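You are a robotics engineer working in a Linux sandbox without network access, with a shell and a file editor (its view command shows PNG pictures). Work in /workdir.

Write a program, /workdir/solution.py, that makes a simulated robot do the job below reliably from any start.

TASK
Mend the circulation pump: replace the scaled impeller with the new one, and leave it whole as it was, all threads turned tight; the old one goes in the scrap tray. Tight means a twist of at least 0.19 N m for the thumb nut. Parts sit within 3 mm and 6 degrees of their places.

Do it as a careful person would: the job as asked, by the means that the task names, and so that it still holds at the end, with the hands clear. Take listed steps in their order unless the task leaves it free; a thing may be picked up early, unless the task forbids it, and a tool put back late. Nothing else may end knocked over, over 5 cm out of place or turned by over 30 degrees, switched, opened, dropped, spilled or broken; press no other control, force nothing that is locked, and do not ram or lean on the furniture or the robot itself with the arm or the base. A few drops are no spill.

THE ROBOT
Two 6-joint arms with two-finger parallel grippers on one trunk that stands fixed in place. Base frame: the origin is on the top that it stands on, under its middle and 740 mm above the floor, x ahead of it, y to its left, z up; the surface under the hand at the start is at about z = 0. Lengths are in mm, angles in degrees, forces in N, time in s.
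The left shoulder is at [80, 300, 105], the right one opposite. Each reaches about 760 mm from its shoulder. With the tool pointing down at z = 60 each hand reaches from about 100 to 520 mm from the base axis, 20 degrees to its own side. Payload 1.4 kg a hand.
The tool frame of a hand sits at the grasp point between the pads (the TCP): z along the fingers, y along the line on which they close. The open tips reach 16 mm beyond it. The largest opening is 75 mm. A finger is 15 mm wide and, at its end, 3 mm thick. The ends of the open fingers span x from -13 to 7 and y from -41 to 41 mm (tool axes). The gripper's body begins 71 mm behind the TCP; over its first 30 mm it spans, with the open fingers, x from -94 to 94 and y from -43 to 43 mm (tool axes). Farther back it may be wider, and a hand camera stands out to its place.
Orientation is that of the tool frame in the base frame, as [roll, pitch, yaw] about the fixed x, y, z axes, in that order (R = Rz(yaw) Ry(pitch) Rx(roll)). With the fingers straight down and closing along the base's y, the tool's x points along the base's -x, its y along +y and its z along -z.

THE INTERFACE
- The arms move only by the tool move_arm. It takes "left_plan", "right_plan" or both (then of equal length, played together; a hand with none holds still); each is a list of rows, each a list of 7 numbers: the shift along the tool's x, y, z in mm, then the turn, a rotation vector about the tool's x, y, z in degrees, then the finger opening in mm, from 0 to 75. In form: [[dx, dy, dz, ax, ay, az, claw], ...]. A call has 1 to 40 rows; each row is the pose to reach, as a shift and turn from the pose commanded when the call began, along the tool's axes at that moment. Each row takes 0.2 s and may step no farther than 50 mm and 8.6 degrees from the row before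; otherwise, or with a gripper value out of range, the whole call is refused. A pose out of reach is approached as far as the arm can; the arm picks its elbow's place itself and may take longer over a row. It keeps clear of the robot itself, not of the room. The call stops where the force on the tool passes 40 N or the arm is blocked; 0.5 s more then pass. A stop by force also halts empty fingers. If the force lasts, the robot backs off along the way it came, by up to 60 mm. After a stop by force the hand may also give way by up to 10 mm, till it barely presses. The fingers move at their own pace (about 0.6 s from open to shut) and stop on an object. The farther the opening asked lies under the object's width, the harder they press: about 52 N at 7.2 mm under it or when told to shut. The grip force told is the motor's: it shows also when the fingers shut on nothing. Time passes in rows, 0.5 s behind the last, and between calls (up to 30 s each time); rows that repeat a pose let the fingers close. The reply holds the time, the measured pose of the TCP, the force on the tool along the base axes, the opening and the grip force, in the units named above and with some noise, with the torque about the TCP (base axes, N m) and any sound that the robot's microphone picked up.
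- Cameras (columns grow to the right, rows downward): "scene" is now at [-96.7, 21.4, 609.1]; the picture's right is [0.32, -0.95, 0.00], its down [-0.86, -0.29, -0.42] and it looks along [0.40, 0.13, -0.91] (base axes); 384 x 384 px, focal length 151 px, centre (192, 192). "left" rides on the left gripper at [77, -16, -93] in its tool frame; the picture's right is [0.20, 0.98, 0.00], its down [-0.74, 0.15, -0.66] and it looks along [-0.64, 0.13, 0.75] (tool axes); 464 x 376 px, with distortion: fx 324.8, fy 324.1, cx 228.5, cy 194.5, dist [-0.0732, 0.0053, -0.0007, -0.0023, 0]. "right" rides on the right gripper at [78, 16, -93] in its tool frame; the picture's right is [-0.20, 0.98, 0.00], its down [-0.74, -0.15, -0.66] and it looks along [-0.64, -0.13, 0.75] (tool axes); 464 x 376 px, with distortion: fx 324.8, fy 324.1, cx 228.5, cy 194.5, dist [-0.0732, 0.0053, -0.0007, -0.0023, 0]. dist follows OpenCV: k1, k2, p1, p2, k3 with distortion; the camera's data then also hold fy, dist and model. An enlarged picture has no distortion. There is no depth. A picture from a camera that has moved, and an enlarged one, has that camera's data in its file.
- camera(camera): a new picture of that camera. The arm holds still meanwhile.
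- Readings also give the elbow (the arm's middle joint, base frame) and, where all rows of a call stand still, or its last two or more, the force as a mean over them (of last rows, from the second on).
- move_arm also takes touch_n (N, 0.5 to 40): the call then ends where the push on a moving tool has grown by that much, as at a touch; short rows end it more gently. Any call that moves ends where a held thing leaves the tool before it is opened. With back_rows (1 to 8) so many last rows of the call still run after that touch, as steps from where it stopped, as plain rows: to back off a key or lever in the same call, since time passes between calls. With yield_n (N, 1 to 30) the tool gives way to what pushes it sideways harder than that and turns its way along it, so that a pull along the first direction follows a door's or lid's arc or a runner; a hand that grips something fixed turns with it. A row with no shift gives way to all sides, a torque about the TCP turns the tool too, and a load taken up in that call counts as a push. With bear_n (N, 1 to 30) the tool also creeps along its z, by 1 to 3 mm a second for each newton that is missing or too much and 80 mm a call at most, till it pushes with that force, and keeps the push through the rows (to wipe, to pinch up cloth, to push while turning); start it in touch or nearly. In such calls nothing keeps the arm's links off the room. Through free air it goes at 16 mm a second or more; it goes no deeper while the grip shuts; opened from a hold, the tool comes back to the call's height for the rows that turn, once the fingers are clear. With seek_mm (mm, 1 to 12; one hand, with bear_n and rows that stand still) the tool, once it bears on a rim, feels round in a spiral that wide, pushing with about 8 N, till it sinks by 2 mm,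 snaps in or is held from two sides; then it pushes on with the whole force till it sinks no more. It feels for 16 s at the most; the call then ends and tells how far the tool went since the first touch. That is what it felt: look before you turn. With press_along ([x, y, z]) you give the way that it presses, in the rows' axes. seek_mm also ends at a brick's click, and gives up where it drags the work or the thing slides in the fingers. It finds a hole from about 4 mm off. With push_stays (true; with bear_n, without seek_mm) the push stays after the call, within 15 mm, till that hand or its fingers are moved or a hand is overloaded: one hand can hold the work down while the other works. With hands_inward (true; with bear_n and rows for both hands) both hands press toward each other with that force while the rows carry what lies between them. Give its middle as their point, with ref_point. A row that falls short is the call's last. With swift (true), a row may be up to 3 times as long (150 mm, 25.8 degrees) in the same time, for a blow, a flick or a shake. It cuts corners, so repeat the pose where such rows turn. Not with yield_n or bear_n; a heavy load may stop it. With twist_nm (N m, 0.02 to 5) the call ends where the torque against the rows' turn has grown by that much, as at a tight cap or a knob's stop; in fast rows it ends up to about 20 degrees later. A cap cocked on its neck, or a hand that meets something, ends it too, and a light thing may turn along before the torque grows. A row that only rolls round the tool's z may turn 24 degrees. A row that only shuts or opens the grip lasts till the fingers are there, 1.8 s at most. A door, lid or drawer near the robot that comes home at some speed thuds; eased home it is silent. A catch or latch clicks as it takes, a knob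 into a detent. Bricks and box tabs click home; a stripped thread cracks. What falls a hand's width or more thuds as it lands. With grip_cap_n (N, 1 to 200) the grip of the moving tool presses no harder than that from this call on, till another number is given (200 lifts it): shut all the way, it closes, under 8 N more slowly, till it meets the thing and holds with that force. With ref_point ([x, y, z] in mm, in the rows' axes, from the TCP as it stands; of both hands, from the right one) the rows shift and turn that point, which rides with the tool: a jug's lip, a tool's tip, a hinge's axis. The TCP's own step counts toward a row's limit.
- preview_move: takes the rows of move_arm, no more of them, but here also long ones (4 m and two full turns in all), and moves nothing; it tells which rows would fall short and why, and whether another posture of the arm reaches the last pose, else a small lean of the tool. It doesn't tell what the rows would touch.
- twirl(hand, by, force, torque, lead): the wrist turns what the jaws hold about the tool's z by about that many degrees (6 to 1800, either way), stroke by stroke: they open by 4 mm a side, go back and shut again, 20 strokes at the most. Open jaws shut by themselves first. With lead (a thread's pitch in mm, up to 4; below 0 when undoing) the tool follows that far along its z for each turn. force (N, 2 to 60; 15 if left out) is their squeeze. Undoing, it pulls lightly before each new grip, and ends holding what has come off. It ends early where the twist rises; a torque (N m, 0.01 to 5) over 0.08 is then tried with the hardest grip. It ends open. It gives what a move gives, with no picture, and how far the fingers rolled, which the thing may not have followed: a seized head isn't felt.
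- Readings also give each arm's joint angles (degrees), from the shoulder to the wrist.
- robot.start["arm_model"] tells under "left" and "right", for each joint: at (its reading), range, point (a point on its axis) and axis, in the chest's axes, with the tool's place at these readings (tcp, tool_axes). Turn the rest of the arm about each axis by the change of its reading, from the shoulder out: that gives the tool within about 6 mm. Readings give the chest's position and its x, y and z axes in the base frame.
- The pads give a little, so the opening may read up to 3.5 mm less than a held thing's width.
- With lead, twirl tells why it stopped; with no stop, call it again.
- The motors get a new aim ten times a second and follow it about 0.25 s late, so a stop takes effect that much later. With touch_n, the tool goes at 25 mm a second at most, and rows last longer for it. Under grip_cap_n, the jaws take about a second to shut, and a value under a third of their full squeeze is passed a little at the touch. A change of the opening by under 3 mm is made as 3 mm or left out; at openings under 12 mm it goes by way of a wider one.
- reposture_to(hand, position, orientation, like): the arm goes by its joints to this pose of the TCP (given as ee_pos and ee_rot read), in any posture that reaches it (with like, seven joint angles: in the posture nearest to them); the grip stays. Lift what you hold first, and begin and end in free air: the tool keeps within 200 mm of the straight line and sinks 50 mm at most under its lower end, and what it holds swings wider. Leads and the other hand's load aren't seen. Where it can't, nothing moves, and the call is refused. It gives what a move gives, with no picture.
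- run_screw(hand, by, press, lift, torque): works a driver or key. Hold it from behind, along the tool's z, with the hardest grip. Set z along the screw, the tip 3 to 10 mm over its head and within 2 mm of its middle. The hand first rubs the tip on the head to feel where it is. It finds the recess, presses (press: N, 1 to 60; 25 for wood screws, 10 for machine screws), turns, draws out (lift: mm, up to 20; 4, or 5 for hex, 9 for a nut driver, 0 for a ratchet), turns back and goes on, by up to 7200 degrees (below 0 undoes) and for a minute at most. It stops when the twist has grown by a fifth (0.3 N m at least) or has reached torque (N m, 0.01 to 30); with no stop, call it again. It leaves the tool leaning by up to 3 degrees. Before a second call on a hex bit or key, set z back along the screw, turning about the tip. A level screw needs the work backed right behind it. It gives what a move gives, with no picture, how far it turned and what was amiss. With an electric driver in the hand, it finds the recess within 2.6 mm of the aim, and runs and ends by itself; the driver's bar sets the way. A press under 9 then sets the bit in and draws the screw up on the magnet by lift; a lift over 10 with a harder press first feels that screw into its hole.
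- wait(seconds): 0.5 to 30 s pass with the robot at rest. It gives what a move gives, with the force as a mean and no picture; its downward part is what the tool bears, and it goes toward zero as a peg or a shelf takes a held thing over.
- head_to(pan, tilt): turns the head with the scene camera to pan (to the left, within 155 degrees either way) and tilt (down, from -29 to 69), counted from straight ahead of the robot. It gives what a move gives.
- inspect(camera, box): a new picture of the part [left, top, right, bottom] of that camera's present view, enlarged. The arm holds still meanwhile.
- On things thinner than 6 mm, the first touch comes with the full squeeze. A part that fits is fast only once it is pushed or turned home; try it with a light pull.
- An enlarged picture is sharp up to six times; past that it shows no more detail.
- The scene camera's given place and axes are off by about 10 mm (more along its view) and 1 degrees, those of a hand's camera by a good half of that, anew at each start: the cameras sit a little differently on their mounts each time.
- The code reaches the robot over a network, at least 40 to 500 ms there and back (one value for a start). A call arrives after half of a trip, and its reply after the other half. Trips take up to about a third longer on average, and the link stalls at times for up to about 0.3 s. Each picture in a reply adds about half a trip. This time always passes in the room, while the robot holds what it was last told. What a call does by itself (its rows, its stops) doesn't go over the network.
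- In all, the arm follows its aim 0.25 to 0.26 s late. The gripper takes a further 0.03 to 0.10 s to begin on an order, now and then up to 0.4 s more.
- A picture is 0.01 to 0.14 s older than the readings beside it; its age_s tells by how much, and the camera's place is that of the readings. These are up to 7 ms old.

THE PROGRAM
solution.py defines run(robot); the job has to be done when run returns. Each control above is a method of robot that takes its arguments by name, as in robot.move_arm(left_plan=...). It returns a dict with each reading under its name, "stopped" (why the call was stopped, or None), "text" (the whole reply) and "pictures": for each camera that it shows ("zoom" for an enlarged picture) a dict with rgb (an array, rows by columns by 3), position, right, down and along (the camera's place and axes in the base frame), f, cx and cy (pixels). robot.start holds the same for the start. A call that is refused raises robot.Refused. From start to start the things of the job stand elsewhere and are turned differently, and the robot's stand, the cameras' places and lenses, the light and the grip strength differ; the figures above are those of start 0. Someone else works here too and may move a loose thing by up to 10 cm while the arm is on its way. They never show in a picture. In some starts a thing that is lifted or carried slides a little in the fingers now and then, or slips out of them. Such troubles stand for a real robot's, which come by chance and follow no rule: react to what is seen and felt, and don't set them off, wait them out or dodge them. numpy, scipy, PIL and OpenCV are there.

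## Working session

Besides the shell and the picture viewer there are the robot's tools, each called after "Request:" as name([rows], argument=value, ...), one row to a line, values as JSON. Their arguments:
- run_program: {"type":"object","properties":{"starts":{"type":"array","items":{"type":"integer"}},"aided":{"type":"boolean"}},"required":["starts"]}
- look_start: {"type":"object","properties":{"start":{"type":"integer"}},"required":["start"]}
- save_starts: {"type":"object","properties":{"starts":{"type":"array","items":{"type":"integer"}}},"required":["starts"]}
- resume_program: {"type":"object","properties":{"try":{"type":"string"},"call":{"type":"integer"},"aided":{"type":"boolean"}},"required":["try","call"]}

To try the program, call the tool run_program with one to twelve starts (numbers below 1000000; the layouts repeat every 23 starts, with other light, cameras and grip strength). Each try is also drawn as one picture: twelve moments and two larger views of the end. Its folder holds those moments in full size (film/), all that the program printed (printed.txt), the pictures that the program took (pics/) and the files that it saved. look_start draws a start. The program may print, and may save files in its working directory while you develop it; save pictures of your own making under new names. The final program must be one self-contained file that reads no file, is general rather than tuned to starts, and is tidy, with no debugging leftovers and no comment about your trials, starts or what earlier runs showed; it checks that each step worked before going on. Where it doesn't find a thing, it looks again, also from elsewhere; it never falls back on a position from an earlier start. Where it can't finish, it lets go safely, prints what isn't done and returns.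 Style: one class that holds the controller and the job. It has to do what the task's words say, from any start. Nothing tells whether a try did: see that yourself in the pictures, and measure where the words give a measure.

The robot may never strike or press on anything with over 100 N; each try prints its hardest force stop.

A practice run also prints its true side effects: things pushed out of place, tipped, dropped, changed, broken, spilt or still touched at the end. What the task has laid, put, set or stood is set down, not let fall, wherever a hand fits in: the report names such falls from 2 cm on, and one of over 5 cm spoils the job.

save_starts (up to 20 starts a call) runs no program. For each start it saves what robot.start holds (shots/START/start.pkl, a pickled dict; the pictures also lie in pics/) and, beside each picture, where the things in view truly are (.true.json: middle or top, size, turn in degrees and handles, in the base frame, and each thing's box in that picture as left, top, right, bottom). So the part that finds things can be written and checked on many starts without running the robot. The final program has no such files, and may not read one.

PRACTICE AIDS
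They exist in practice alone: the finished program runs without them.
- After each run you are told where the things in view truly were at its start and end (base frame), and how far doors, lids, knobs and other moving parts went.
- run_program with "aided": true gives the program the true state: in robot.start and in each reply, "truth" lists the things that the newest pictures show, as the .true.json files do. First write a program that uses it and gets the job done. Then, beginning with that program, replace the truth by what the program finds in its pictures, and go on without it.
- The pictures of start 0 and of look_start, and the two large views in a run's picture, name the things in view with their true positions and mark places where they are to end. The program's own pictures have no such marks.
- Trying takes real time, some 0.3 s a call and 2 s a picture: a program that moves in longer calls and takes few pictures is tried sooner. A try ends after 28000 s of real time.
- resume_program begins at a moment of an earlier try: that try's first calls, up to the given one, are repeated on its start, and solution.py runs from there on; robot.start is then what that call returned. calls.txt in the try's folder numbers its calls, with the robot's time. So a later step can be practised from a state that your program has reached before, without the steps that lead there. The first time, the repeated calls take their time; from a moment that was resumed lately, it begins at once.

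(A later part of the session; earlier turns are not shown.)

```bash
cd /workdir/dev; cat p4.py p5.py
```

```text
    # ---- what is where

    def in_pump(self, part, rise=0.0):
        """The pose of a part that stands so far over its seat."""
        return self.pump @ frame((part.x, 0, part.seat + rise))

    def where(self, part):
        if part is self.held:
            return self.tool() @ self.grasp
        return self.in_pump(part, part.rise) if part.place == "pump" else part.pose

    def assembly(self, but=None):
        """The pump's shape with the parts that are on it."""
        return BODY + [solid for part in self.parts if part.place == "pump" and part is not but
                       for solid in moved(part.shape, part.x, part.seat + part.rise)]

    def loose(self, but=None):
        """Shapes and poses of the parts that are off the pump."""
        return [(part.shape, self.where(part)) for part in self.parts
                if part.place != "pump" and part is not but and self.where(part) is not None]

    def headroom(self):
        """The height of a carried part's underside, or of the fingertips, that clears the pump."""
        return max(solid[6] for solid in self.assembly()) + 10

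    def relief(self, P, margin, but=None):
        """The height of the tallest thing within a margin of each point."""
        things = [(BODY, self.pump), (walls(SCRAP_TRAY), self.scrap_tray), (walls(PARTS_TRAY), self.parts_tray), (LEAFLET, self.leaflet)]
        things += [(part.shape, self.where(part)) for part in self.parts if part is not self.held and part is not but]
        top = np.zeros(len(P))
        for shape, pose in things:
            if pose is not None and norm(P[:, :2] - pose[:2, 3], axis=1).min() < 280:
                local = apply(inv(upright(pose, 0)), P)
                for solid in shape:
                    local[:, 2] = solid[5]
                    hit = self.inside([solid], local, -margin)
                    top[hit] = np.maximum(top[hit], solid[6] + pose[2, 3])
        return top

    def floor_at(self, p):
        in_tray = any(self.inside(shape, apply(inv(pose), [p[0], p[1], shape[0][5] + 1]), 0)
                      for shape, pose in ((SCRAP_TRAY, self.scrap_tray), (PARTS_TRAY, self.parts_tray)))
        return TRAY_FLOOR * in_tray

    # ---- looking

    def fit(self, picture, shape, pose, height, spread, others=(), **search):
        """Like locate, with poses in the base frame."""
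        camera = inv(picture["pose"])
        others = [(other, camera @ its_pose) for other, its_pose in others]
        T, share, _ = self.locate(picture, shape, camera @ pose, (0, 0, height), spread, others, **search)
        return picture["pose"] @ T, share

    def see_pump(self, picture, spread=(4, 4, 3, 0.3, 0.3, 1), reach=16, but=None):
        """Updates the pump's pose, without going by the one part whose height is in doubt."""
        centre = self.pump @ up(90)
        others = self.loose() + ([(but.shape, self.where(but))] if but else [])
        T, share = self.fit(picture, self.assembly(but), upright(centre, centre[2, 3]) @ up(-90), 90, spread, others, reach=reach,
                            depths=np.arange(-spread[2], spread[2] + 1, 3), yaws=(0,) if reach < 30 else (-3, 0, 3))
        if share > 0.45:
            self.pump = T
        return share > 0.45

    def rescan_pump(self, picture, reach=130):
        """Finds the pump in a picture where it may be well off its known place."""
        before = self.pump
        shape = [solid for solid in self.assembly() if solid[6] > 70 or solid is BODY[0]]
        for _, self.pump in self.scan(picture, shape, GREY, 0, before[:3, 3], reach, yaw_of(before) + np.arange(-20, 21, 4), 3):
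            if self.see_pump(picture, (12, 12, 12, 3, 3, 3), 40):
                return True
        self.pump = before
        return False

    def see_held(self, picture):
        """Updates how the held part sits in the fingers."""
        part, tool = self.held, self.tool()
        T, share = self.fit(picture, part.shape, tool @ self.first_grasp, part.grip, (1.5, 1.5, 1.5, 0.6, 0.6, 1.5),
                            reach=10, depths=(-2, 0, 2), keep=2)
        if share < 0.5:
            for tip in (0, -12, 12, -25, 25):
                pose = tool @ frame(PAD) @ turn(y=tip) @ frame(-PAD) @ self.first_grasp
                slid, its_share = self.fit(picture, part.shape, pose, part.grip, (5, 5, 5, 6, 6, 6), reach=30,
                                           depths=(-8, -4, 0, 4, 8), yaws=(-8, 0, 8) if part is self.cover else (0,), keep=2)
                if its_share > max(share + 0.1, 0.6):
                    T, share, self.first_grasp = slid, its_share, inv(tool) @ slid
        if share > 0.45:
            self.grasp = inv(tool) @ T
        return share > 0.45

    def see_part(self, part, picture, reach=14):
        """Updates the pose of a part that lies near its known place."""
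        centre = part.pose @ up(part.height)
        expected = part.pose if slope_of(part.pose) > 3 else upright(centre, centre[2, 3]) @ up(-part.height)
        others = self.loose(part) + [(self.assembly(), self.pump)]
        search = dict(reach=reach, depths=(-3, 0, 3), yaws=(-4, 0, 4) if part is self.cover else (0,))
        T, share = self.fit(picture, part.shape, expected, part.height, (8, 8, 3, 0.6, 0.6, 3), others, **search)
        if share < 0.6:
            tipped, its_share = self.fit(picture, part.shape, expected, part.height, (8, 8, 6, 8, 8, 4), others, **search)
            T, share = (tipped, its_share) if its_share > share + 0.15 else (T, share)
        if share < 0.58 or self.tint(picture, part, T) < 0.15:
            return False
        part.pose = T
        return True

    def tint(self, picture, part, pose):
        """How well the colour at a pose suits a part."""
        P = self.visible(picture, part.shape, inv(picture["pose"]) @ pose)[0] * [0.8, 0.8, 1]
        uv, _, seen = self.on_picture(picture, inv(picture["pose"]) @ pose, P, P)
        u, v = uv[seen].round().astype(int).T
        return self.likeness(self.chroma(picture["image"][v, u]), part.colour).sum() / max(1, len(u))

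    def candidates(self, part, picture, centre, reach):
        """Likely poses of a loose part, leaving out those where something else is known to be."""
        yaw = yaw_of(part.pose)
        taken = [pose[:2, 3] for shape, pose in self.loose(part) if shape is part.shape]
        poses = []
        for score, pose in self.scan(picture, part.shape, part.colour, 2, centre, reach,
                                     yaw + (np.arange(-90, 90, 5) if part is self.cover else np.zeros(1)), 12):
            sightline = np.linspace(apply(pose, (0, 0, part.height)), picture["pose"][:3, 3], 80)
            if (score > 0.25 and all(norm(pose[:2, 3] - other) > 15 for other in taken) and
                    (self.relief(sightline, 0, part) < sightline[:, 2] + 10).all()):
                poses.append(up(self.floor_at(pose[:3, 3]) - 2) @ pose)
        return poses[:3]

    def spot(self, part, picture, reach):
        """Searches a hand picture for a loose part."""
        last = part.pose
        for part.pose in self.candidates(part, picture, last[:3, 3], reach):
            if self.see_part(part, picture, 20):
                return True
        part.pose = last
        return False

    def glance(self, p, back=50):
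        """A picture of a place, taken from over the pump's height and that far short of it."""
        z = self.headroom() + (self.held.grip if self.held else 20)
        for radius in np.r_[np.clip(self.radius(p) - back, 190, 480):189:-20]:
            T = self.raised(self.hand_pose(self.polar(radius, self.azimuth(p), 20)), z)
            if self.hand_clear(T, 75, margin=6):
                break
        self.opening = self.opening if self.held else 75
        self.travel(T, z)
        return self.snap()

    def see_scrap_tray(self):
        """Updates the scrap tray's pose. Returns the picture that shows it."""
        for _ in range(2):
            picture = self.glance(self.scrap_tray[:3, 3], 30)
            score, pose = self.scan(picture, SCRAP_TRAY, RED, 0, self.scrap_tray[:3, 3], 130, range(0, 90, 2), 1)[0]
            if score > 0.4:
                self.scrap_tray = pose
                return picture
            found = (self.scan(self.align(view), SCRAP_TRAY, RED, 0, BENCH, 480, range(0, 90, 2), 1)[0] for view in self.overviews())
            self.scrap_tray = next((pose for score, pose in found if score > 0.5), self.scrap_tray)
        raise RuntimeError("the scrap tray is nowhere to be seen")

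    def search(self, part):
        """Finds a loose part that isn't at its known place: near it, then all over the bench."""
        last = part.pose
        p = last[:3, 3]
        sideways = rot([0, 0, self.azimuth(p)])[:, 1] * 120
        near = ((self.glance(p + side * sideways, back), p, 230) for side, back in ((0, 70), (0, 170), (1, 90), (-1, 90)))
        wide = ((self.align(picture), BENCH, 480) for picture in self.overviews())
        for picture, centre, reach in chain(near, wide):
            for part.pose in self.candidates(part, picture, centre, reach):
                if self.spot(part, self.glance(part.pose[:3, 3]), 50):
                    return
            part.pose = last
        raise RuntimeError(f"the {part.name} is nowhere to be seen")

    def overviews(self):
        """Overviews with the arm to either side, and then with the head turned."""
        pan, tilt = self.robot.start["head pan, tilt"]
        for azimuth, swing in ((90, 0), (-20, 0), (90, 30), (90, -30)):
            self.travel(self.hand_pose(self.polar(240, azimuth, 160)), 160)
            if abs(self.state["head pan, tilt"][0] - pan - swing) > 3:
                self.call("head_to", pan=pan + swing, tilt=tilt)
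            yield self.overview()

    def align(self, picture):
        """Corrects the pose of an overview by the pump in it."""
        T, share = self.fit(picture, self.assembly(), self.pump, 60, (20, 20, 15, 1, 1, 1), reach=45, depths=(-20, -10, 0, 10, 20))
        return dict(picture, pose=self.pump @ inv(T) @ picture["pose"]) if share > 0.45 else picture

    def find_pump(self):
        """Finds the pump with the scene camera and confirms it with the hand's. Returns the overviews taken."""
        pictures, fitted = [], 0
        for picture in self.overviews():
            pictures.append(picture)
            if fitted < 0.75:
                mount, share, _ = self.fit_mount(self.snap(), 75)
                if share > fitted:
                    self.mount, fitted = mount, share
            for score, self.pump in self.scan(picture, PUMP_TOP, GREY, 0, BENCH, 480, range(0, 180, 4), 2):
                if score > (0.33 if len(pictures) == 1 else 0.25) and fitted > 0.5:
                    if self.rescan_pump(self.glance(self.pump[:3, 3], 30), 70):
                        return pictures
        raise RuntimeError("the pump is nowhere to be seen")

    def calibrate(self):
        """Fits the offsets of the joint readings to views of the pump from several postures."""
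        sightings = []
        p = self.pump[:3, 3]
        self.pump = frame(apply(self.pump, (0, 0, 90)) - [0, 0, 90]) @ turn(z=yaw_of(self.pump))
        for back, spin in ((30, 0), (0, 55), (0, 105), (70, 30), (0, -55), (0, -105), (-20, 0)):
            radius = max(self.radius(p) - back, 190)
            self.travel(self.raised(self.hand_pose(self.polar(radius, self.azimuth(p), 100), spin), 155), 155)
            picture, level = self.snap(), self.pump
            if not (self.see_pump(picture, (8, 8, 6, 2, 2, 2), 35) or self.rescan_pump(picture, 50)):
                continue
            sightings.append((self.joints(), self.reading(), inv(self.pump) @ self.tool()))

            def misses(x):
                pump = frame((x[6], x[7], 0)) @ turn(z=x[8])
                views = [vec_of(inv(self.corrected(q, read, x[:6])) @ pump @ seen) for q, read, seen in sightings]
                return np.r_[x[:6] / [1, 1, 1.5, 2.5, 2.5, 2.5], (views / np.repeat([0.8, 0.25], 3)).ravel()]

            x = least_squares(misses, np.r_[self.offsets, level[:2, 3], yaw_of(level)], loss="soft_l1", f_scale=3).x
            self.offsets, self.pump = x[:6], frame((x[6], x[7], 0)) @ turn(z=x[8])
        if len(sightings) < 3:
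            raise RuntimeError("the hand camera doesn't make out the pump")

    def survey(self):
        """Finds the pump, both trays, the leaflet and the new impeller."""
        pictures = self.find_pump()
        self.calibrate()
        things = ((SCRAP_TRAY, RED, range(0, 90, 2)), (PARTS_TRAY, YELLOW, range(0, 180, 2)), (LEAFLET_LINES, PAPER, range(-180, 0, 2)))
        best = [(0, None)] * len(things)
        for picture in map(self.align, chain(pictures, self.overviews())):
            for k, (shape, colour, yaws) in enumerate(things):
                found = self.scan(picture, shape, colour, 0, BENCH, 480, yaws)
                if shape is LEAFLET_LINES:
                    found = [(score, pose) for score, pose in found if apply(inv(pose), self.pump[:3, 3])[1] < -120]
                best[k] = max([best[k], *found], key=lambda pair: pair[0])
            if best[0][0] > 0.5 and best[1][0] > 0.3:
                break
        else:
            raise RuntimeError("a tray is nowhere to be seen")
        self.scrap_tray, self.parts_tray, self.leaflet = (pose if score > 0.28 else None for score, pose in best)
        self.new.pose = self.parts_tray @ up(TRAY_FLOOR)
        on_tray = [pose for pose in self.candidates(self.new, picture, self.parts_tray[:3, 3], 190) if pose[2, 3] > 1]
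        self.new.pose = (on_tray + [self.new.pose])[0]
        if not self.spot(self.new, self.glance(self.new.pose[:3, 3]), 60):
            self.search(self.new)

    # ---- planning

    def hand_clear(self, T, opening, but=None, margin=3.0):
        """Whether the hand at a pose is free of everything but that part."""
        back = np.interp(HAND_LEVELS, [-50, -40, -21, 15], [-94, -60, -37, -7])
        thick = np.interp(HAND_LEVELS, [-50, -26, 16], [22, 13, 3])
        fingers = apply(T, [(x, side * (opening / 2 + y), z) for z, far, t in zip(HAND_LEVELS, back, thick)
                            for x in np.r_[far:6:8, 6] for y in (0, t / 2, t) for side in (-1, 1)])
        body = apply(T, [(x, y, -71) for x in np.linspace(-94, 94, 11) for y in np.linspace(-43, 43, 5)])
        return ((fingers[:, 2] > self.relief(fingers, 1 + margin, but)).all() and
                (body[:, 2] > self.relief(body, 5 + 3 * margin, but) + 2 * margin).all())

    def hand_fits(self, T, part, margin=3.0):
        return self.reachable(T, margin) and self.hand_clear(T, part.gape, part, margin)

    def grip_pose(self, part, pose, spin, tilt):
        """The tool's pose for gripping a part at a pose, square to its axis."""
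        centre = pose @ up(part.grip)
        return centre @ inv(upright(centre, centre[2, 3])) @ self.hand_pose(centre[:3, 3], spin, tilt)

    def blindness(self, part, spin):
        """A cost for having the pump's body behind the camera's view while the hand is at a stud."""
        p = self.in_pump(part)[:3, 3]
        return 2 * max(0, (p - self.pump[:3, 3]) @ rot([0, 0, self.azimuth(p) + spin])[:, 0])

    def seat_yaw(self, part, grasp):
        """The yaw at which a part that is held so can go into the pump, or None."""
        p = self.in_pump(part)[:3, 3]
        lean = slope_of(self.raised(self.hand_pose(p), self.headroom() + part.grip) @ DOWN)
        if slope_of(inv(grasp) @ DOWN) > lean + 14:
            return None
        straight = self.azimuth(p) - yaw_of(self.in_pump(part) @ inv(grasp))
        spins = sorted(SPINS[:11], key=lambda spin: abs(spin) + self.blindness(part, spin))
        for yaw in [0] if part.keeps_yaw else straight + np.array(spins):
            low, high = (self.in_pump(part, rise) @ turn(z=yaw) @ inv(grasp) for rise in (0, self.headroom() - part.seat))
            if self.reachable(high, 2) and self.hand_fits(low, part, 2):
                return yaw
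        return None

    def plan_hold(self, part, goal):
        """The tool's pose in the frame of a part for taking it to a goal, or at least for lifting it."""
        pose = self.where(part)
        across = yaw_of(pose) + 90 - self.azimuth(pose[:3, 3])
        options = sorted((abs(wrap(spin - across, 180) if part is self.cover else spin) + 4 * abs(tilt) + 0.1 * abs(spin), spin, tilt)
                         for spin in SPINS for tilt in (0, 6, 12, 18, 24, 30, 36, -8, -16))
        lift = up(self.headroom() - pose[2, 3] if part.place == "pump" else 30)
        grips = [self.grip_pose(part, pose, spin, tilt) for _, spin, tilt in options]
        grips = [T for T in grips if self.reachable(lift @ T) and all(norm(vec_of(inv(U) @ T)) > 25 for U in self.blocked)]
        for margin, direct in product((4, 1), (goal == "pump", False)):
            for T in grips:
                if (self.hand_fits(T, part, margin) and (not direct or self.seat_yaw(part, inv(T) @ pose) is not None) and
                        self.spares_body(T)):
                    return inv(pose) @ T
        raise RuntimeError(f"the {part.name} is out of the hand's reach")

    def plan_parking(self, part, grasp, avoid):
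        """A pose on a free place of the bench or the parts tray, away from the points to avoid."""
        corners = apply(self.parts_tray, [(x, y, 0) for x in (-125, 125) for y in (-155, 155)])
        corners = sorted(corners, key=lambda p: -norm(p - self.scrap_tray[:3, 3]))[:2] + [min(corners, key=self.radius)]
        known = [self.base + (0, 90), (0, 0), *(p[:2] for p in corners),
                 *(pose[:2, 3] for pose in (self.pump, self.scrap_tray, self.parts_tray))]
        if self.leaflet is not None:
            known += [apply(self.leaflet, (x, -130, 0))[:2] for x in (-200, 200)]
        bench = cv2.convexHull(np.array(known, np.float32))
        rim = self.outline(part.shape, np.array([1.0, 0, 1e3]), 12)[0]
        footprint = np.vstack([rim, rim * 0.5]) * [1, 1, 0]
        places = [self.polar(r, a) for r in range(210, 450, 15) for a in range(-90, 110, 4)]
        places = [p for p in places if norm(p - self.scrap_tray[:3, 3]) > 100]
        places.sort(key=lambda p: norm(p - self.pump[:3, 3]) + 0.5 * abs(self.radius(p) - 270))
        straight = -yaw_of(inv(grasp))
        for margin, room in ((32, 110), (25, 85), (20, 50), (10, 0)):
            free = (self.relief(np.array(places), margin + 12) == 0) & (self.relief(np.array(places), room) < 55)
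            for p in np.array(places)[free]:
                if any(norm(p[:2] - q[:2]) < part.width / 2 + 35 for q in avoid):
                    continue
                for spin in (0, 30, -30, 60, -60):
                    pose = frame(p + [0, 0, self.floor_at(p)]) @ turn(z=self.azimuth(p) + straight + spin)
                    under, T = apply(pose, footprint), pose @ inv(grasp)
                    if (all(cv2.pointPolygonTest(bench, tuple(map(float, q[:2])), False) > 0 for q in under) and
                            min(norm(under, axis=1).min() + 20, norm(under[:, :2] - self.base, axis=1).min()) > 150 and
                            not self.relief(under, margin).any() and self.hand_fits(T, part, 4) and self.reachable(up(32) @ T) and
                            self.spares_body(T)):
                        return pose
        raise RuntimeError(f"there is no room to put the {part.name} down")

    def plan_scrapping(self, part):
        """A pose in the scrap tray for the held part, as central and as upright as the reach allows."""
        spots = [apply(self.scrap_tray, (x, y, TRAY_FLOOR)) for x in (-26, 0, 26) for y in (-26, 0, 26)]
        spots = [spots[4], min(spots, key=self.radius)]
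        for lean in range(0, 45, 4):
            for p in spots:
                outward = turn(z=self.azimuth(p))
                pose = (frame(p + [0, 0, 21 * np.sin(np.radians(lean))]) @ outward @ turn(y=-lean) @
                        turn(z=-yaw_of(inv(self.grasp))))
                T = pose @ inv(self.grasp)
                if self.hand_fits(T, part) and self.reachable(up(32) @ T) and self.spares_body(T):
                    return pose
        raise RuntimeError("the scrap tray is out of the hand's reach")

    def plan_strokes(self, nut):
        """The tilt and the range of spin for turning a nut."""
        best = (0, 0, 0, 0)
        for tilt in (0, 6, 12, 18, 24, -8, -16):
            first = None
            for spin in range(-115, 116, 5):
                low, high = (self.grip_pose(nut, self.in_pump(nut, rise), spin, tilt) for rise in (0, THREAD + 2))
                if self.reachable(high, 2) and self.hand_fits(low, nut, 2):
                    first = spin if first is None else first
                    best = max(best, (spin - first - 2 * abs(tilt), tilt, first, spin))
                else:
                    first = None
            if best[0] > 190:
                break
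        if best[3] - best[2] < 50:
            raise RuntimeError("a thumb nut is out of the hand's reach")
        return best[1:]
```

```bash
cd /workdir/dev; cat p6.py p7.py
```

```text
    # ---- handling

    def holding(self):
        part = self.held
        return (part.squeeze + part.width) / 2 < self.state["left_gripper_width"] < part.width + 4

    def carry(self, T):
        """Goes to a pose over the top of the pump."""
        return self.travel(T, self.headroom() + (self.held.grip if self.held else 8))

    def slide_to(self, T, force, way=-1, home=False):
        """Moves the held part straight down or up to a pose, harder while it sticks. With home, it ends against a stop.

        Returns the way that is left.
        """
        left, push = way * (T[2, 3] - self.tool()[2, 3]), 0
        for _ in range(40):
            before = left
            ahead = max(left - (9 if way > 0 else 5), -3 if home else -1.5)
            stopped = self.follow([self.loaded(up(-way * ahead) @ T, -way * push)])
            left = way * (T[2, 3] - self.tool()[2, 3])
            if stopped or left < (-6 if home else 1) or not self.holding():
                break
            if before - left > 10:
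                push = 0
            elif before - left < 1:
                force = min(force, push + 6) if left < 2 else force
                if push >= force:
                    break
                push += 4
        if push:
            self.follow([up(-way * left) @ T])
        return left

    def sight(self, part):
        """Looks at a part that isn't in the hand."""
        picture = self.snap()
        if part.place == "pump":
            return self.see_pump(picture) or self.rescan_pump(picture)
        return self.see_part(part, picture) or self.spot(part, picture, 130)

    def reach_for(self, part, hold):
        """Brings the open fingers round a part. Gives up where it isn't as planned."""
        self.opening = part.gape
        planned = self.where(part)
        self.carry(self.raised(planned @ hold, planned[2, 3] + part.height + 22))
        for rise, within in ((part.height - part.grip + 10, 15), (0, 6)):
            if not self.sight(part):
                self.withdraw()
                self.search(part)
                return False
            change, planned = vec_of(inv(planned) @ self.where(part)), self.where(part)
            if norm(change[:3]) > within or norm(change[3:]) > 6:
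                return False
            if rise:
                self.go(up(rise) @ planned @ hold, 12)
            if self.settle(planned @ hold) or norm(vec_of(inv(self.tool()) @ planned @ hold)[:3]) > 4:
                self.blocked.append(planned @ hold)
                return False
        return True

    def withdraw(self, rise=30):
        T = self.tool()
        self.go(self.raised(T, apply(T, PAD)[2] + rise), 12)

    def let_go(self, place):
        part, pose, self.held = self.held, self.where(self.held), None
        part.place, part.pose, part.rise = place, pose, (inv(self.pump) @ pose)[2, 3] - part.seat
        self.follow([part.gape])
        self.withdraw(part.height - part.grip + 22)

    def take(self, part, goal):
        """Grips a part and lifts it clear."""
        hold = self.plan_hold(part, goal)
        if not self.reach_for(part, hold):
            return
        self.follow([part.squeeze])
        pose, place = self.where(part), part.place
        grasp = inv(self.tool()) @ pose
        self.grasp = self.first_grasp = frame((0, -apply(grasp, (0, 0, part.grip))[1], 0)) @ grasp
        self.held, part.place = part, "hand"
        if not self.holding():
            return self.let_go(place)
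        if place == "pump" and self.slide_to(up(part.entry + 4 - pose[2, 3]) @ pose @ hold, part.force, 1) > 5:
            self.let_go(place)
            return self.gauge(part)
        self.go(up(self.headroom() - pose[2, 3] if place == "pump" else 30) @ pose @ hold, 12)
        self.watch()

    def watch(self, pump=False):
        """Looks at the held part, and at the pump if asked. Tells whether all is in order."""
        picture = self.snap()
        if not self.holding():
            self.lose()
            return False
        seen = self.see_held(picture)
        return seen and (not pump or self.see_pump(picture) or self.rescan_pump(picture))

    def lose(self):
        """Finds the part that has left the fingers."""
        part = self.held
        self.let_go("bench")
        part.pose = upright(part.pose, 0)
        self.search(part)

    def set_down(self, part, plan, place):
        """Sets the held part down at the pose that plan() gives."""
        pose = plan()
        self.carry(up(30) @ pose @ inv(self.grasp))
        before = self.grasp
        if not self.watch() and self.held is None:
            return
        if norm(vec_of(inv(before) @ self.grasp)[3:]) > 4:
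            pose = plan()
        T = pose @ inv(self.grasp)
        self.settle(up(7) @ T, 1.5)
        if self.slide_to(T, 4, home=True) > 9:
            self.booked.append(pose[:3, 3])
            return self.withdraw()
        self.let_go(place)
        part.pose = upright(part.pose, part.pose[2, 3])
        self.see_part(part, self.snap(), 20)

    def park(self, part):
        self.set_down(part, lambda: self.plan_parking(part, self.grasp, self.booked), "bench")

    def scrap(self, part):
        self.see_scrap_tray()
        if self.watch() or self.held:
            self.set_down(part, lambda: self.plan_scrapping(part), "scrap")

    def gauge(self, part):
        """Finds how high a part sits on its guide, or else where it has gone."""
        picture = self.snap()
        self.see_pump(picture, but=part)
        others = self.loose() + [(self.assembly(part), self.pump)]
        fits = [self.fit(picture, part.shape, self.in_pump(part, rise), part.height, (0.7, 0.7, 3, 0.7, 0.7, 1), others)
                for rise in np.arange(0, part.entry - part.seat + 3, 3)]
        T, share = max(fits, key=lambda fit: fit[1])
        if share > 0.45:
            part.rise = max(0.0, (inv(self.pump) @ T)[2, 3] - part.seat)
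        else:
            part.pose, part.place = self.where(part), "bench"
            if not self.see_part(part, picture, 30):
                self.search(part)

    def insert(self, part):
        """Lowers the held part onto its guide and pushes it home."""
        yaw = self.seat_yaw(part, self.grasp)
        if yaw is None:
            return self.park(part)
        entry, clear = part.entry - part.seat, self.headroom() - part.seat
        guides = [(-STUD, 0, 0), (STUD, 0, 0)] if part is self.cover else [(0, 0, 0)]

        def aim(rise, along=0, across=0):
            T = self.in_pump(part, rise) @ turn(z=yaw) @ inv(self.grasp)
            return frame(rot([0, 0, yaw_of(T)]) @ (along, across, 0)) @ T

        self.carry(aim(clear))
        for look in range(7):
            if not self.watch(pump=True):
                return
            miss = apply(inv(self.in_pump(part) @ turn(z=yaw)) @ self.where(part), guides) - guides
            if look > 1 and norm(miss[:, :2], axis=1).max() < 0.3 + 0.12 * look:
                break
            if not self.hand_fits(aim(part.thread), part, 1):
                return self.withdraw()
            self.settle(aim(entry + (4 if look else 18 if part is self.ring else 10)), 0.4)
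        free = min(entry - part.thread, 7)
        for shift in SEEK:
            if any(shift):
                self.settle(aim(entry + 4, *shift), 0.4)
            if self.slide_to(aim(entry - free, *shift), 4) < 0.5 * free + 0.5 or not self.holding():
                break
        else:
            return self.go(aim(clear), 12)
        self.slide_to(aim(part.thread, *shift), part.force, home=True)
        self.let_go("pump")
        self.gauge(part)
        if part.rise < part.thread + 2:
            part.rise = part.thread

    def bring(self, part, goal):
        """Takes a part to the "bench", the "scrap" tray or the "pump", whatever happens on the way."""
        self.blocked = []
        for _ in range(20):
            if part.place == goal and (goal != "pump" or part.rise <= part.thread):
                return
            if self.held is part:
                dict(pump=self.insert, scrap=self.scrap, bench=self.park)[goal](part)
            else:
                self.take(part, goal)
        raise RuntimeError(f"the {part.name} didn't get to the {goal}")

    # ---- threads

    def sweep(self, nut, tilt, start, end, rise=0.0):
        """Poses that turn the hand about a nut's axis, rising with its thread."""
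        count = max(1, int(np.ceil(abs(end - start) / 23)))
        return [self.grip_pose(nut, self.in_pump(nut, np.clip(nut.rise + rise * k, 0, THREAD)), start + (end - start) * k, tilt)
                for k in np.arange(1, count + 1) / count]

    def straddle(self, nut):
        """Brings the open fingers round a nut on its stud. Returns the tilt and the spins for its strokes."""
        for _ in range(4):
            tilt, low, high = self.plan_strokes(nut)
            middle = min(range(low + 50, high + 1, 5), key=lambda spin: abs(spin) + self.blindness(nut, spin))
            if self.reach_for(nut, inv(self.where(nut)) @ self.grip_pose(nut, self.where(nut), middle, tilt)):
                return tilt, low, middle, high
        raise RuntimeError("the fingers didn't get round a thumb nut")

    def stroke(self, nut, tilt, start, middle, end, squeeze, **options):
        """One turn of the wrist with the nut in the fingers, from and back to the middle spin. Returns its angle."""
        self.follow([*self.sweep(nut, tilt, middle, start), squeeze], swift=True)
        self.follow(self.sweep(nut, tilt, start, end, PITCH * (end - start) / 360), swift=True, **options)
        end = wrap(yaw_of(self.tool()) - self.azimuth(self.where(nut)[:3, 3]))
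        angle = max(0, abs(end - start) - 8)
        nut.rise = np.clip(nut.rise + np.sign(end - start) * PITCH * angle / 360, 0, THREAD)
        self.follow([nut.gape, *self.sweep(nut, tilt, end, middle)], swift=True)
        self.see_pump(self.snap(), (2, 2, 1, 0.2, 0.2, 0.5), 8)
        return angle

    def unscrew(self, nut, squeeze):
        """Turns a nut off its thread, so that it rests on the stud's tip."""
        tilt, low, middle, high = self.straddle(nut)
        for _ in range(int(np.ceil((THREAD - min(nut.rise, 4) + 0.5) / PITCH * 360 / (high - low - 8)))):
            self.stroke(nut, tilt, low, middle, high, squeeze)
        self.withdraw()
        self.gauge(nut)

    def tighten(self, nut, tilt, middle, squeeze):
        """Turns a nut on in small steps. It is tight if the twist is there early and the fingers then slip on it."""
        self.follow([squeeze])
        twists = []
        for spin in range(middle, middle - 48, -6):
            self.follow(self.sweep(nut, tilt, spin, spin - 6), hold=2)
            twists.append(self.state["left_moment"][2])
        self.follow([nut.gape, *self.sweep(nut, tilt, middle - 48, middle)], swift=True)
        return max(twists[:5]) >= TIGHT

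    def screw(self, nut, grip):
        """Runs a nut down its thread with a grip that slips before the thread can suffer. Tells whether it came tight."""
        tilt, low, middle, high = self.straddle(nut)
        self.follow([nut.squeeze])
        squeeze = nut.width - np.clip((nut.width - nut.squeeze) * grip / max(1, self.state["left_gripper_force"]), 2.5, 8)
        self.follow([nut.gape])
        tight = False
        for _ in range(int((nut.rise + 1) / PITCH * 360 / (high - low - 8)) + 3):
            resisted = self.stroke(nut, tilt, high, middle, low, squeeze, twist_nm=0.22) < high - low - 20
            tight = (resisted or nut.rise == 0) and self.tighten(nut, tilt, middle, squeeze)
            if tight:
                break
        self.withdraw()
        self.gauge(nut)
        return tight

    # ---- the job

    def book_cover(self):
        """Keeps the nuts off the place that the cover will need."""
        pose = self.plan_parking(self.cover, inv(self.plan_hold(self.cover, "bench")), [])
        self.booked = list(apply(pose, self.outline(COVER, np.array([1.0, 0, 1e3]), 12)[0]))

    def remove(self, nut):
        self.book_cover()
        for attempt in range(4):
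            self.unscrew(nut, nut.squeeze - 1.5 * attempt)
            for _ in range(3):
                if nut.place == "pump" and nut.rise > THREAD - 2:
                    self.take(nut, "bench")
            if nut.place != "pump":
                self.bring(nut, "bench")
                self.booked = []
                return
        raise RuntimeError("a thumb nut doesn't come off")

    def fasten(self, nut):
        for attempt in range(4):
            self.bring(nut, "pump")
            tight = self.screw(nut, NUT_GRIP + 4 * attempt)
            if tight and nut.place == "pump" and nut.rise < 2.5:
                nut.rise = 0.0
                return
            if nut.place == "pump" and (tight or nut.rise > THREAD - 1.5):
                self.remove(nut)
        raise RuntimeError("a thumb nut doesn't come tight")

    def check_scrap(self):
        """Makes sure that the old impeller lies in the scrap tray."""
        for _ in range(3):
            self.bring(self.old, "scrap")
            picture = self.see_scrap_tray()
            if not (self.see_part(self.old, picture) or self.spot(self.old, picture, 130)):
                self.search(self.old)
            if np.abs((inv(self.scrap_tray) @ self.old.pose)[:2, 3]).max() < 52:
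                return
            self.old.place = "bench"
        raise RuntimeError("the old impeller doesn't stay in the scrap tray")

    def steps(self):
        yield "finding the things", self.survey
        for nut in self.nuts:
            yield "taking off a thumb nut", partial(self.remove, nut)
        for part in (self.cover, self.ring):
            yield f"taking off the {part.name}", partial(self.bring, part, "bench")
        yield "scrapping the old impeller", self.check_scrap
        for part in (self.new, self.ring, self.cover):
            yield f"fitting the {part.name}", partial(self.bring, part, "pump")
        for nut in self.nuts:
            yield "tightening a thumb nut", partial(self.fasten, nut)
        yield "checking the scrap tray", self.check_scrap

    def stand_clear(self):
        """Puts down what is held and takes the hand out of the way."""
        if self.held is not None:
            self.park(self.held)
        self.withdraw()
        self.travel(self.hand_pose(self.polar(240, 60, 160)), 160)

    def work(self):
        steps = list(self.steps())
        for k, (_, step) in enumerate(steps):
            try:
                step()
            except (RuntimeError, self.robot.Refused) as trouble:
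                print(f"Stopped: {trouble}. Not done: {', '.join(name for name, _ in steps[k:])}.")
                break
        self.stand_clear()
```

```bash
cd /workdir/dev; cat dbg.py e11.py build.py an.py tr.sh fz.py ov.py ed.py; ls ../runs | tail -20
```

```text
import pickle, base64, zlib, time
np.set_printoptions(suppress=True, precision=2, linewidth=170)
_out = open('dbg.txt', 'w', buffering=1) if __import__('os').getcwd() != '/workdir/dev' else None
def say(*a): print(*a, file=_out)
class Dbg(Job):
    def __init__(self, robot):
        self.log, self.marks, self.ncalls, self.truth, self.depth, self.fits = [], {}, 0, {}, 0, []
        self.note(robot.start, "start")
        super().__init__(robot)
    def note(self, r, tag):
        k = 0
        for t in r.get("truth", ()):
            n = t["name"]
            if n == "thumb nut": n = "nut%d" % k; k += 1
            self.truth[n] = t
        r = {k: v for k, v in r.items() if k != "text"}; r["n"] = self.ncalls
        if "pictures" in r and tag != "start": r["pictures"] = {c: dict(p, rgb=cv2.imencode(".jpg", p["rgb"], [1, 97, cv2.IMWRITE_JPEG_SAMPLING_FACTOR, cv2.IMWRITE_JPEG_SAMPLING_FACTOR_444])[1]) for c, p in r["pictures"].items()}
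        self.log.append((tag, r))
    def call(self, name, **a):
        r = super().call(name, **a); self.ncalls += 1
        self.note(r, (name, {k: (v[-1] if k.endswith("plan") else v) for k, v in a.items()}))
        odd = [k[:150] + ('' if v is True or v is None else ' ' + str(v)[:100]) for k, v in r.items() if not k.startswith(("left_", "right_", "chest", "head", "left joints", "right joints", "stopped")) and k not in ("t", "text", "pictures", "truth", "arm_model")]
        if name not in ('preview_move', 'camera', 'inspect') and (r.get("stopped") or odd): say("   !", self.ncalls, r.get("t"), str(r.get("stopped"))[:150], odd)
        return r
    def snap(self):
        p = super().snap()
        self.log[-1][1]["dev"] = dict(tag=self.ncalls, tool=self.tool(), mount=self.mount.copy(), pump=getattr(self, "pump", None), width=self.state["left_gripper_width"], grasp=getattr(self, "grasp", None))
        return p
    def overview(self):
        p = super().overview()
        for _, r in self.log[-16:]:
            if "zoom" in r.get("pictures", {}): r["pictures"] = {}
        self.log.append(("overview", dict(n=self.ncalls, pictures=dict(overview=dict({k: p[k] for k in ("pose", "f", "cx", "cy")}, rgb=cv2.imencode(".jpg", p["rgb"], [1, 97])[1])), truth=list(self.truth.values()))))
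        return p
    def tname(self, part):
        if part.shape is NUT:
            c = [k for k in ("nut0", "nut1") if k in self.truth]
            P = self.where(part)
            return P is not None and min(c, key=lambda k: norm(np.array(self.truth[k]["centre"]) - apply(P, (0, 0, 8)))) if c else None
        return dict(cover="pump cover").get(part.name) or {"old impeller": "scaled impeller"}.get(part.name, part.name)
    def err(self, part):
        t = self.truth.get(self.tname(part))
        if not t or self.pump is None or self.where(part) is None: return ""
        P = self.where(part)
        return "| true %s tilt %s yaw %s err %s" % (t["centre"], t["tilt"], t["yaw"], (apply(P, (0, 0, part.height / 2)) - t["centre"]).round(1)) + (" rise %.1f" % part.rise if part.place == "pump" else "")
    def pose_text(self):
        T = self.tool(); p = apply(T, PAD)
        return "r%.0f az%.0f z%.1f s%.0f t%.0f w%.1f F%s" % (self.radius(p), self.azimuth(p), p[2], wrap(yaw_of(T) - self.azimuth(p)), slope_of(T @ DOWN), self.state["left_gripper_width"], self.state["left_force"])
    def fit(self, picture, shape, pose, height, spread, others=(), **k):
        T, share = super().fit(picture, shape, pose, height, spread, others, **k)
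        name = {id(NUT): "nut", id(RING): "ring", id(COVER): "cover", id(IMPELLER): "imp"}.get(id(shape), "pump%d" % len(shape))
        self.fits.append((self.ncalls, shape, inv(picture["pose"]) @ T, share))
        say("   " * self.depth + " fit", self.ncalls, name, "%.2f" % share, vec_of(inv(pose @ up(height)) @ T @ up(height)).round(1))
        return T, share
    def scan(self, *a, **k):
        f = super().scan(*a, **k)
        say("   " * self.depth + " scan", [(round(s, 2), P[:2, 3].round().tolist(), round(yaw_of(P))) for s, P in f[:4]])
        return f
    def tighten(self, *a):
        n = len(self.log); r = super().tighten(*a)
        say("   twists", [(x["left_moment"][2], x["left_gripper_force"]) for _, x in self.log[n:-1]])
        return r
    def spares_body(self, T):
        r = super().spares_body(T)
        if not r: say("   body in the way", T[:3, 3])
        return r
    def steps(self):
        for k, (name, step) in enumerate(super().steps()):
            def f(k=k, step=step):
                self.stage = k; self.checkpoint("s%d" % k); step()
            if k >= getattr(self, "stage", 0): yield name, f
    def checkpoint(self, name):
        state = {k: v for k, v in self.__dict__.items() if k not in ("robot", "log", "marks", "fits")}
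        state["state"] = {k: v for k, v in self.state.items() if k not in ("pictures", "arm_model")}
        self.marks[name] = pickle.dumps(state)
        say("== checkpoint", name, self.ncalls, self.state["t"])
    @classmethod
    def resume(cls, robot, blob):
        self = cls.__new__(cls)
        self.__dict__.update(pickle.loads(zlib.decompress(base64.b64decode(blob))))
        self.robot, self.log, self.marks, self.fits, self.depth = robot, [], {}, [], 0
        for p in self.parts: p.shape = next(s for s in (NUT, RING, COVER, IMPELLER) if s == p.shape)
        return self
    def save(self):
        pickle.dump(self.log, open("log.pkl", "wb")); pickle.dump(self.marks, open("marks.pkl", "wb")); pickle.dump(self.fits, open("fits.pkl", "wb"))
def _trace(name):
    inner = getattr(Dbg, name)
    def f(self, *a, **k):
        part = next((x for x in a if isinstance(x, SimpleNamespace)), self.held)
        args = " ".join(x.name + "/" + x.place if isinstance(x, SimpleNamespace) else str(x) for x in a if isinstance(x, (SimpleNamespace, str, int, float)))
        if name not in BRIEF: say("   " * self.depth + ">", name, args, "call", self.ncalls, "t", self.state["t"])
        self.depth += 1
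        try: r = inner(self, *a, **k)
        finally: self.depth -= 1
        say("   " * self.depth + "<", name, args if name in BRIEF else "", r if isinstance(r, (bool, np.bool_, str, tuple)) else "%.2f" % r if isinstance(r, float) else "", self.pose_text(), self.err(part) if part else "")
        return r
    setattr(Dbg, name, f)
BRIEF = "slide_to watch sight gauge see_scrap_tray stroke let_go glance plan_strokes".split()
for _n in BRIEF + "find_pump calibrate survey search take lose set_down insert unscrew screw tighten straddle upright_part".split():
    if hasattr(Job, _n): _trace(_n)
def run(robot):
    j=Dbg.resume(robot,BLOB) if BLOB else Dbg(robot)
    try: j.work()
    except Exception:
        import traceback; say(traceback.format_exc()); print('CRASH',traceback.format_exc()[-300:])
    finally: j.save()
import sys,glob,pickle,base64,zlib
src=''.join(open(f'/workdir/dev/{n}.py').read()+'\n' for n in sys.argv[1].split('+'))
blob=None
if len(sys.argv)>2:
    d=glob.glob(f'/workdir/runs/{sys.argv[2]}*')[0];m=pickle.load(open(d+'/marks.pkl','rb'))[sys.argv[3]]
    print(d.split('/')[-1],'call',pickle.loads(m)['ncalls']);blob=base64.b64encode(zlib.compress(m)).decode()
open('/workdir/solution.py','w').write(src+f'\nBLOB={blob!r}\n')
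# an.py run : one line per start with the sequence of events
import sys,glob,re
for d in sorted(glob.glob(f'/workdir/runs/{sys.argv[1]}_*'),key=lambda d:int(d.split('start')[1])):
    out=''; t0=0; ns=0; nw=0
    for l in open(d+'/dbg.txt'):
        s=l.strip(); w=s.split()
        if not w: continue
        if w[0]=='==': out+=' %s@%s'%(w[2],w[3])
        elif w[0]=='>' and w[1] in('take','insert','set_down','search','lose','straddle','rescue','right'): 
            out+=' '+dict(take='T',insert='I',set_down='D',search='SEARCH',lose='LOSE',straddle='',rescue='RESCUE',right='RIGHT')[w[1]]
        elif w[0]=='<' and w[1]=='stroke': ns+=1
        elif w[0]=='<' and w[1] in('unscrew','screw'): out+=' x%d'%ns; ns=0
        elif w[0]=='<' and w[1]=='tighten': out+=' (%s)'%w[2]
        elif w[0]=='<' and w[1]=='glance': out+='g'
        elif w[0]=='<' and w[1]=='watch' and w[2]=='False': out+=' w!'
        elif w[0]=='<' and w[1]=='sight' and 'False' in s: out+=' s!'
        elif w[0]=='!': out+=' !%s[%s]'%(w[1],' '.join(w[3:])[:40])
        elif 'Traceback' in s: out+=' CRASH'
    print(d.split('/')[-1],re.sub(' +',' ',out),open(d+'/printed.txt').read()[:200].strip())
#!/bin/bash
# tr.sh run from to : compact trace between checkpoints
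awk -v a="checkpoint s$2 " -v b="checkpoint s$3 " 'index($0,a){p=1} index($0,b){p=0} p' /workdir/runs/$1/dbg.txt | sed -E 's/thumb nut/nut/; s/guide ring/ring/; s/ impeller//; s/([0-9]\.[0-9]{2})[0-9]+/\1/g; s/\.0([],  ])/\1/g; s/ +/ /g; s/\| true//; s/tilt /t/; s/yaw /y/; s/, /,/g'
from sv import *
import re
for d in sorted(glob.glob(f'/workdir/runs/{sys.argv[1]}_*'),key=lambda d:int(d.split('start')[1])):
    L=pickle.load(open(d+'/log.pkl','rb')); ck={m[1]:int(m[2]) for m in re.finditer(r'checkpoint (s\d+) (\d+)',open(d+'/dbg.txt').read())}; s=d.split('/')[-1]
    ks=list(ck)+['end']; ck['end']=10**9
    for a,b in zip(ks,ks[1:]):
        F=np.array([r['left_force'] for _,r in L if ck[a]<r['n']<=ck[b] and 'left_force' in r])
        if len(F): s+=' %s %.0f/%.0f/%.0f'%(a,F[:,2].min(),F[:,2].max(),norm(F[:,:2],axis=1).max())
    P=np.array([t['centre']+[t['tilt']] for _,r in L for t in r.get('truth',[]) if t['name']=='pump motor'])
    print(s,'| pump',np.ptp(P,axis=0))
# ov.py run n1 n2 ... : overlays of the best fits on the pictures of those calls (crop around fits)
from sv import *
def overlay(run,ns,zoom=3,crop=None,which=None,raw=False):
    L,o=loadrun(run); F=pickle.load(open(f'/workdir/runs/{run}/fits.pkl','rb')); j=job(int(run.split('start')[1])%23); ims=[]
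    for n in ns:
        p=next(p for p in o if p['n']>=n and p['cam']=='left' and p['dev']); pic=hand(j,p)
        im=cv2.resize(pic['rgb'],None,fx=zoom,fy=zoom,interpolation=cv2.INTER_CUBIC); best={}; uvs=[]
        for m,shape,T,share in F:
            if m==p['n'] and share>=best.get(len(shape),(0,))[0]: best[len(shape)]=(share,shape,T)
        for share,shape,T in best.values():
            uv=j.visible(pic,shape,T,[(s,t) for _,s,t in best.values() if s is not shape])[1]
            if len(shape)<8: uvs.append(uv)
            if not raw:
              for u,v in uv: cv2.circle(im,(int((u+.5)*zoom),int((v+.5)*zoom)),1,(255,0,0) if len(shape)<8 else (0,255,0),-1)
        if crop:
            c=(np.vstack(uvs).mean(0) if uvs else np.array([232,220])); c=np.clip(c,crop,[464-crop,376-crop]).astype(int)*zoom; im=im[c[1]-crop*zoom:c[1]+crop*zoom,c[0]-crop*zoom:c[0]+crop*zoom].copy()
        cv2.putText(im,'%s %d %s'%(run[-7:],p['n'],[round(float(b[0]),2) for b in best.values()]),(4,16),0,.5,(255,255,0),1); ims.append(im)
    return ims
def grid(ims,cols,name='m.png'):
    while len(ims)%cols: ims.append(0*ims[0])
    cv2.imwrite(name,np.vstack([np.hstack(ims[i:i+cols]) for i in range(0,len(ims),cols)])[...,::-1])
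if __name__=='__main__':
    grid(overlay(sys.argv[1],list(map(int,sys.argv[3:])),1,None),int(sys.argv[2]))
import re
def sub(f,a,b,n=1):
    s=open(f).read(); assert s.count(a)>=1,(f,a[:60]); assert n==0 or s.count(a)==n,(f,s.count(a),a[:60]); open(f,'w').write(s.replace(a,b))
def method(f,name,new):
    s=open(f).read(); m=re.search(r'(    @staticmethod\n)?    def %s\(.*?(?=^    def |^    @static|^    # ----|^def |\Z)'%name,s,re.S|re.M); assert m,(f,name)
    open(f,'w').write(s[:m.start()]+(new.strip('\n')+'\n\n' if new else '')+s[m.end():])
015_start18
015_start19
015_start20
015_start21
015_start22
016_start0
016_start14
016_start16
016_start17
016_start20
016_start4
016_start7
016_start9
017_start0
017_start14
017_start16
017_start20
017_start7
017_start9
018_start9
```

```bash
cd /workdir/dev; python build.py p1+p2+p3+p4+p5+p6+p7+dbg+e11 && python -c "import ast;ast.parse(open('/workdir/solution.py').read())"
```

```text
(no output)
```

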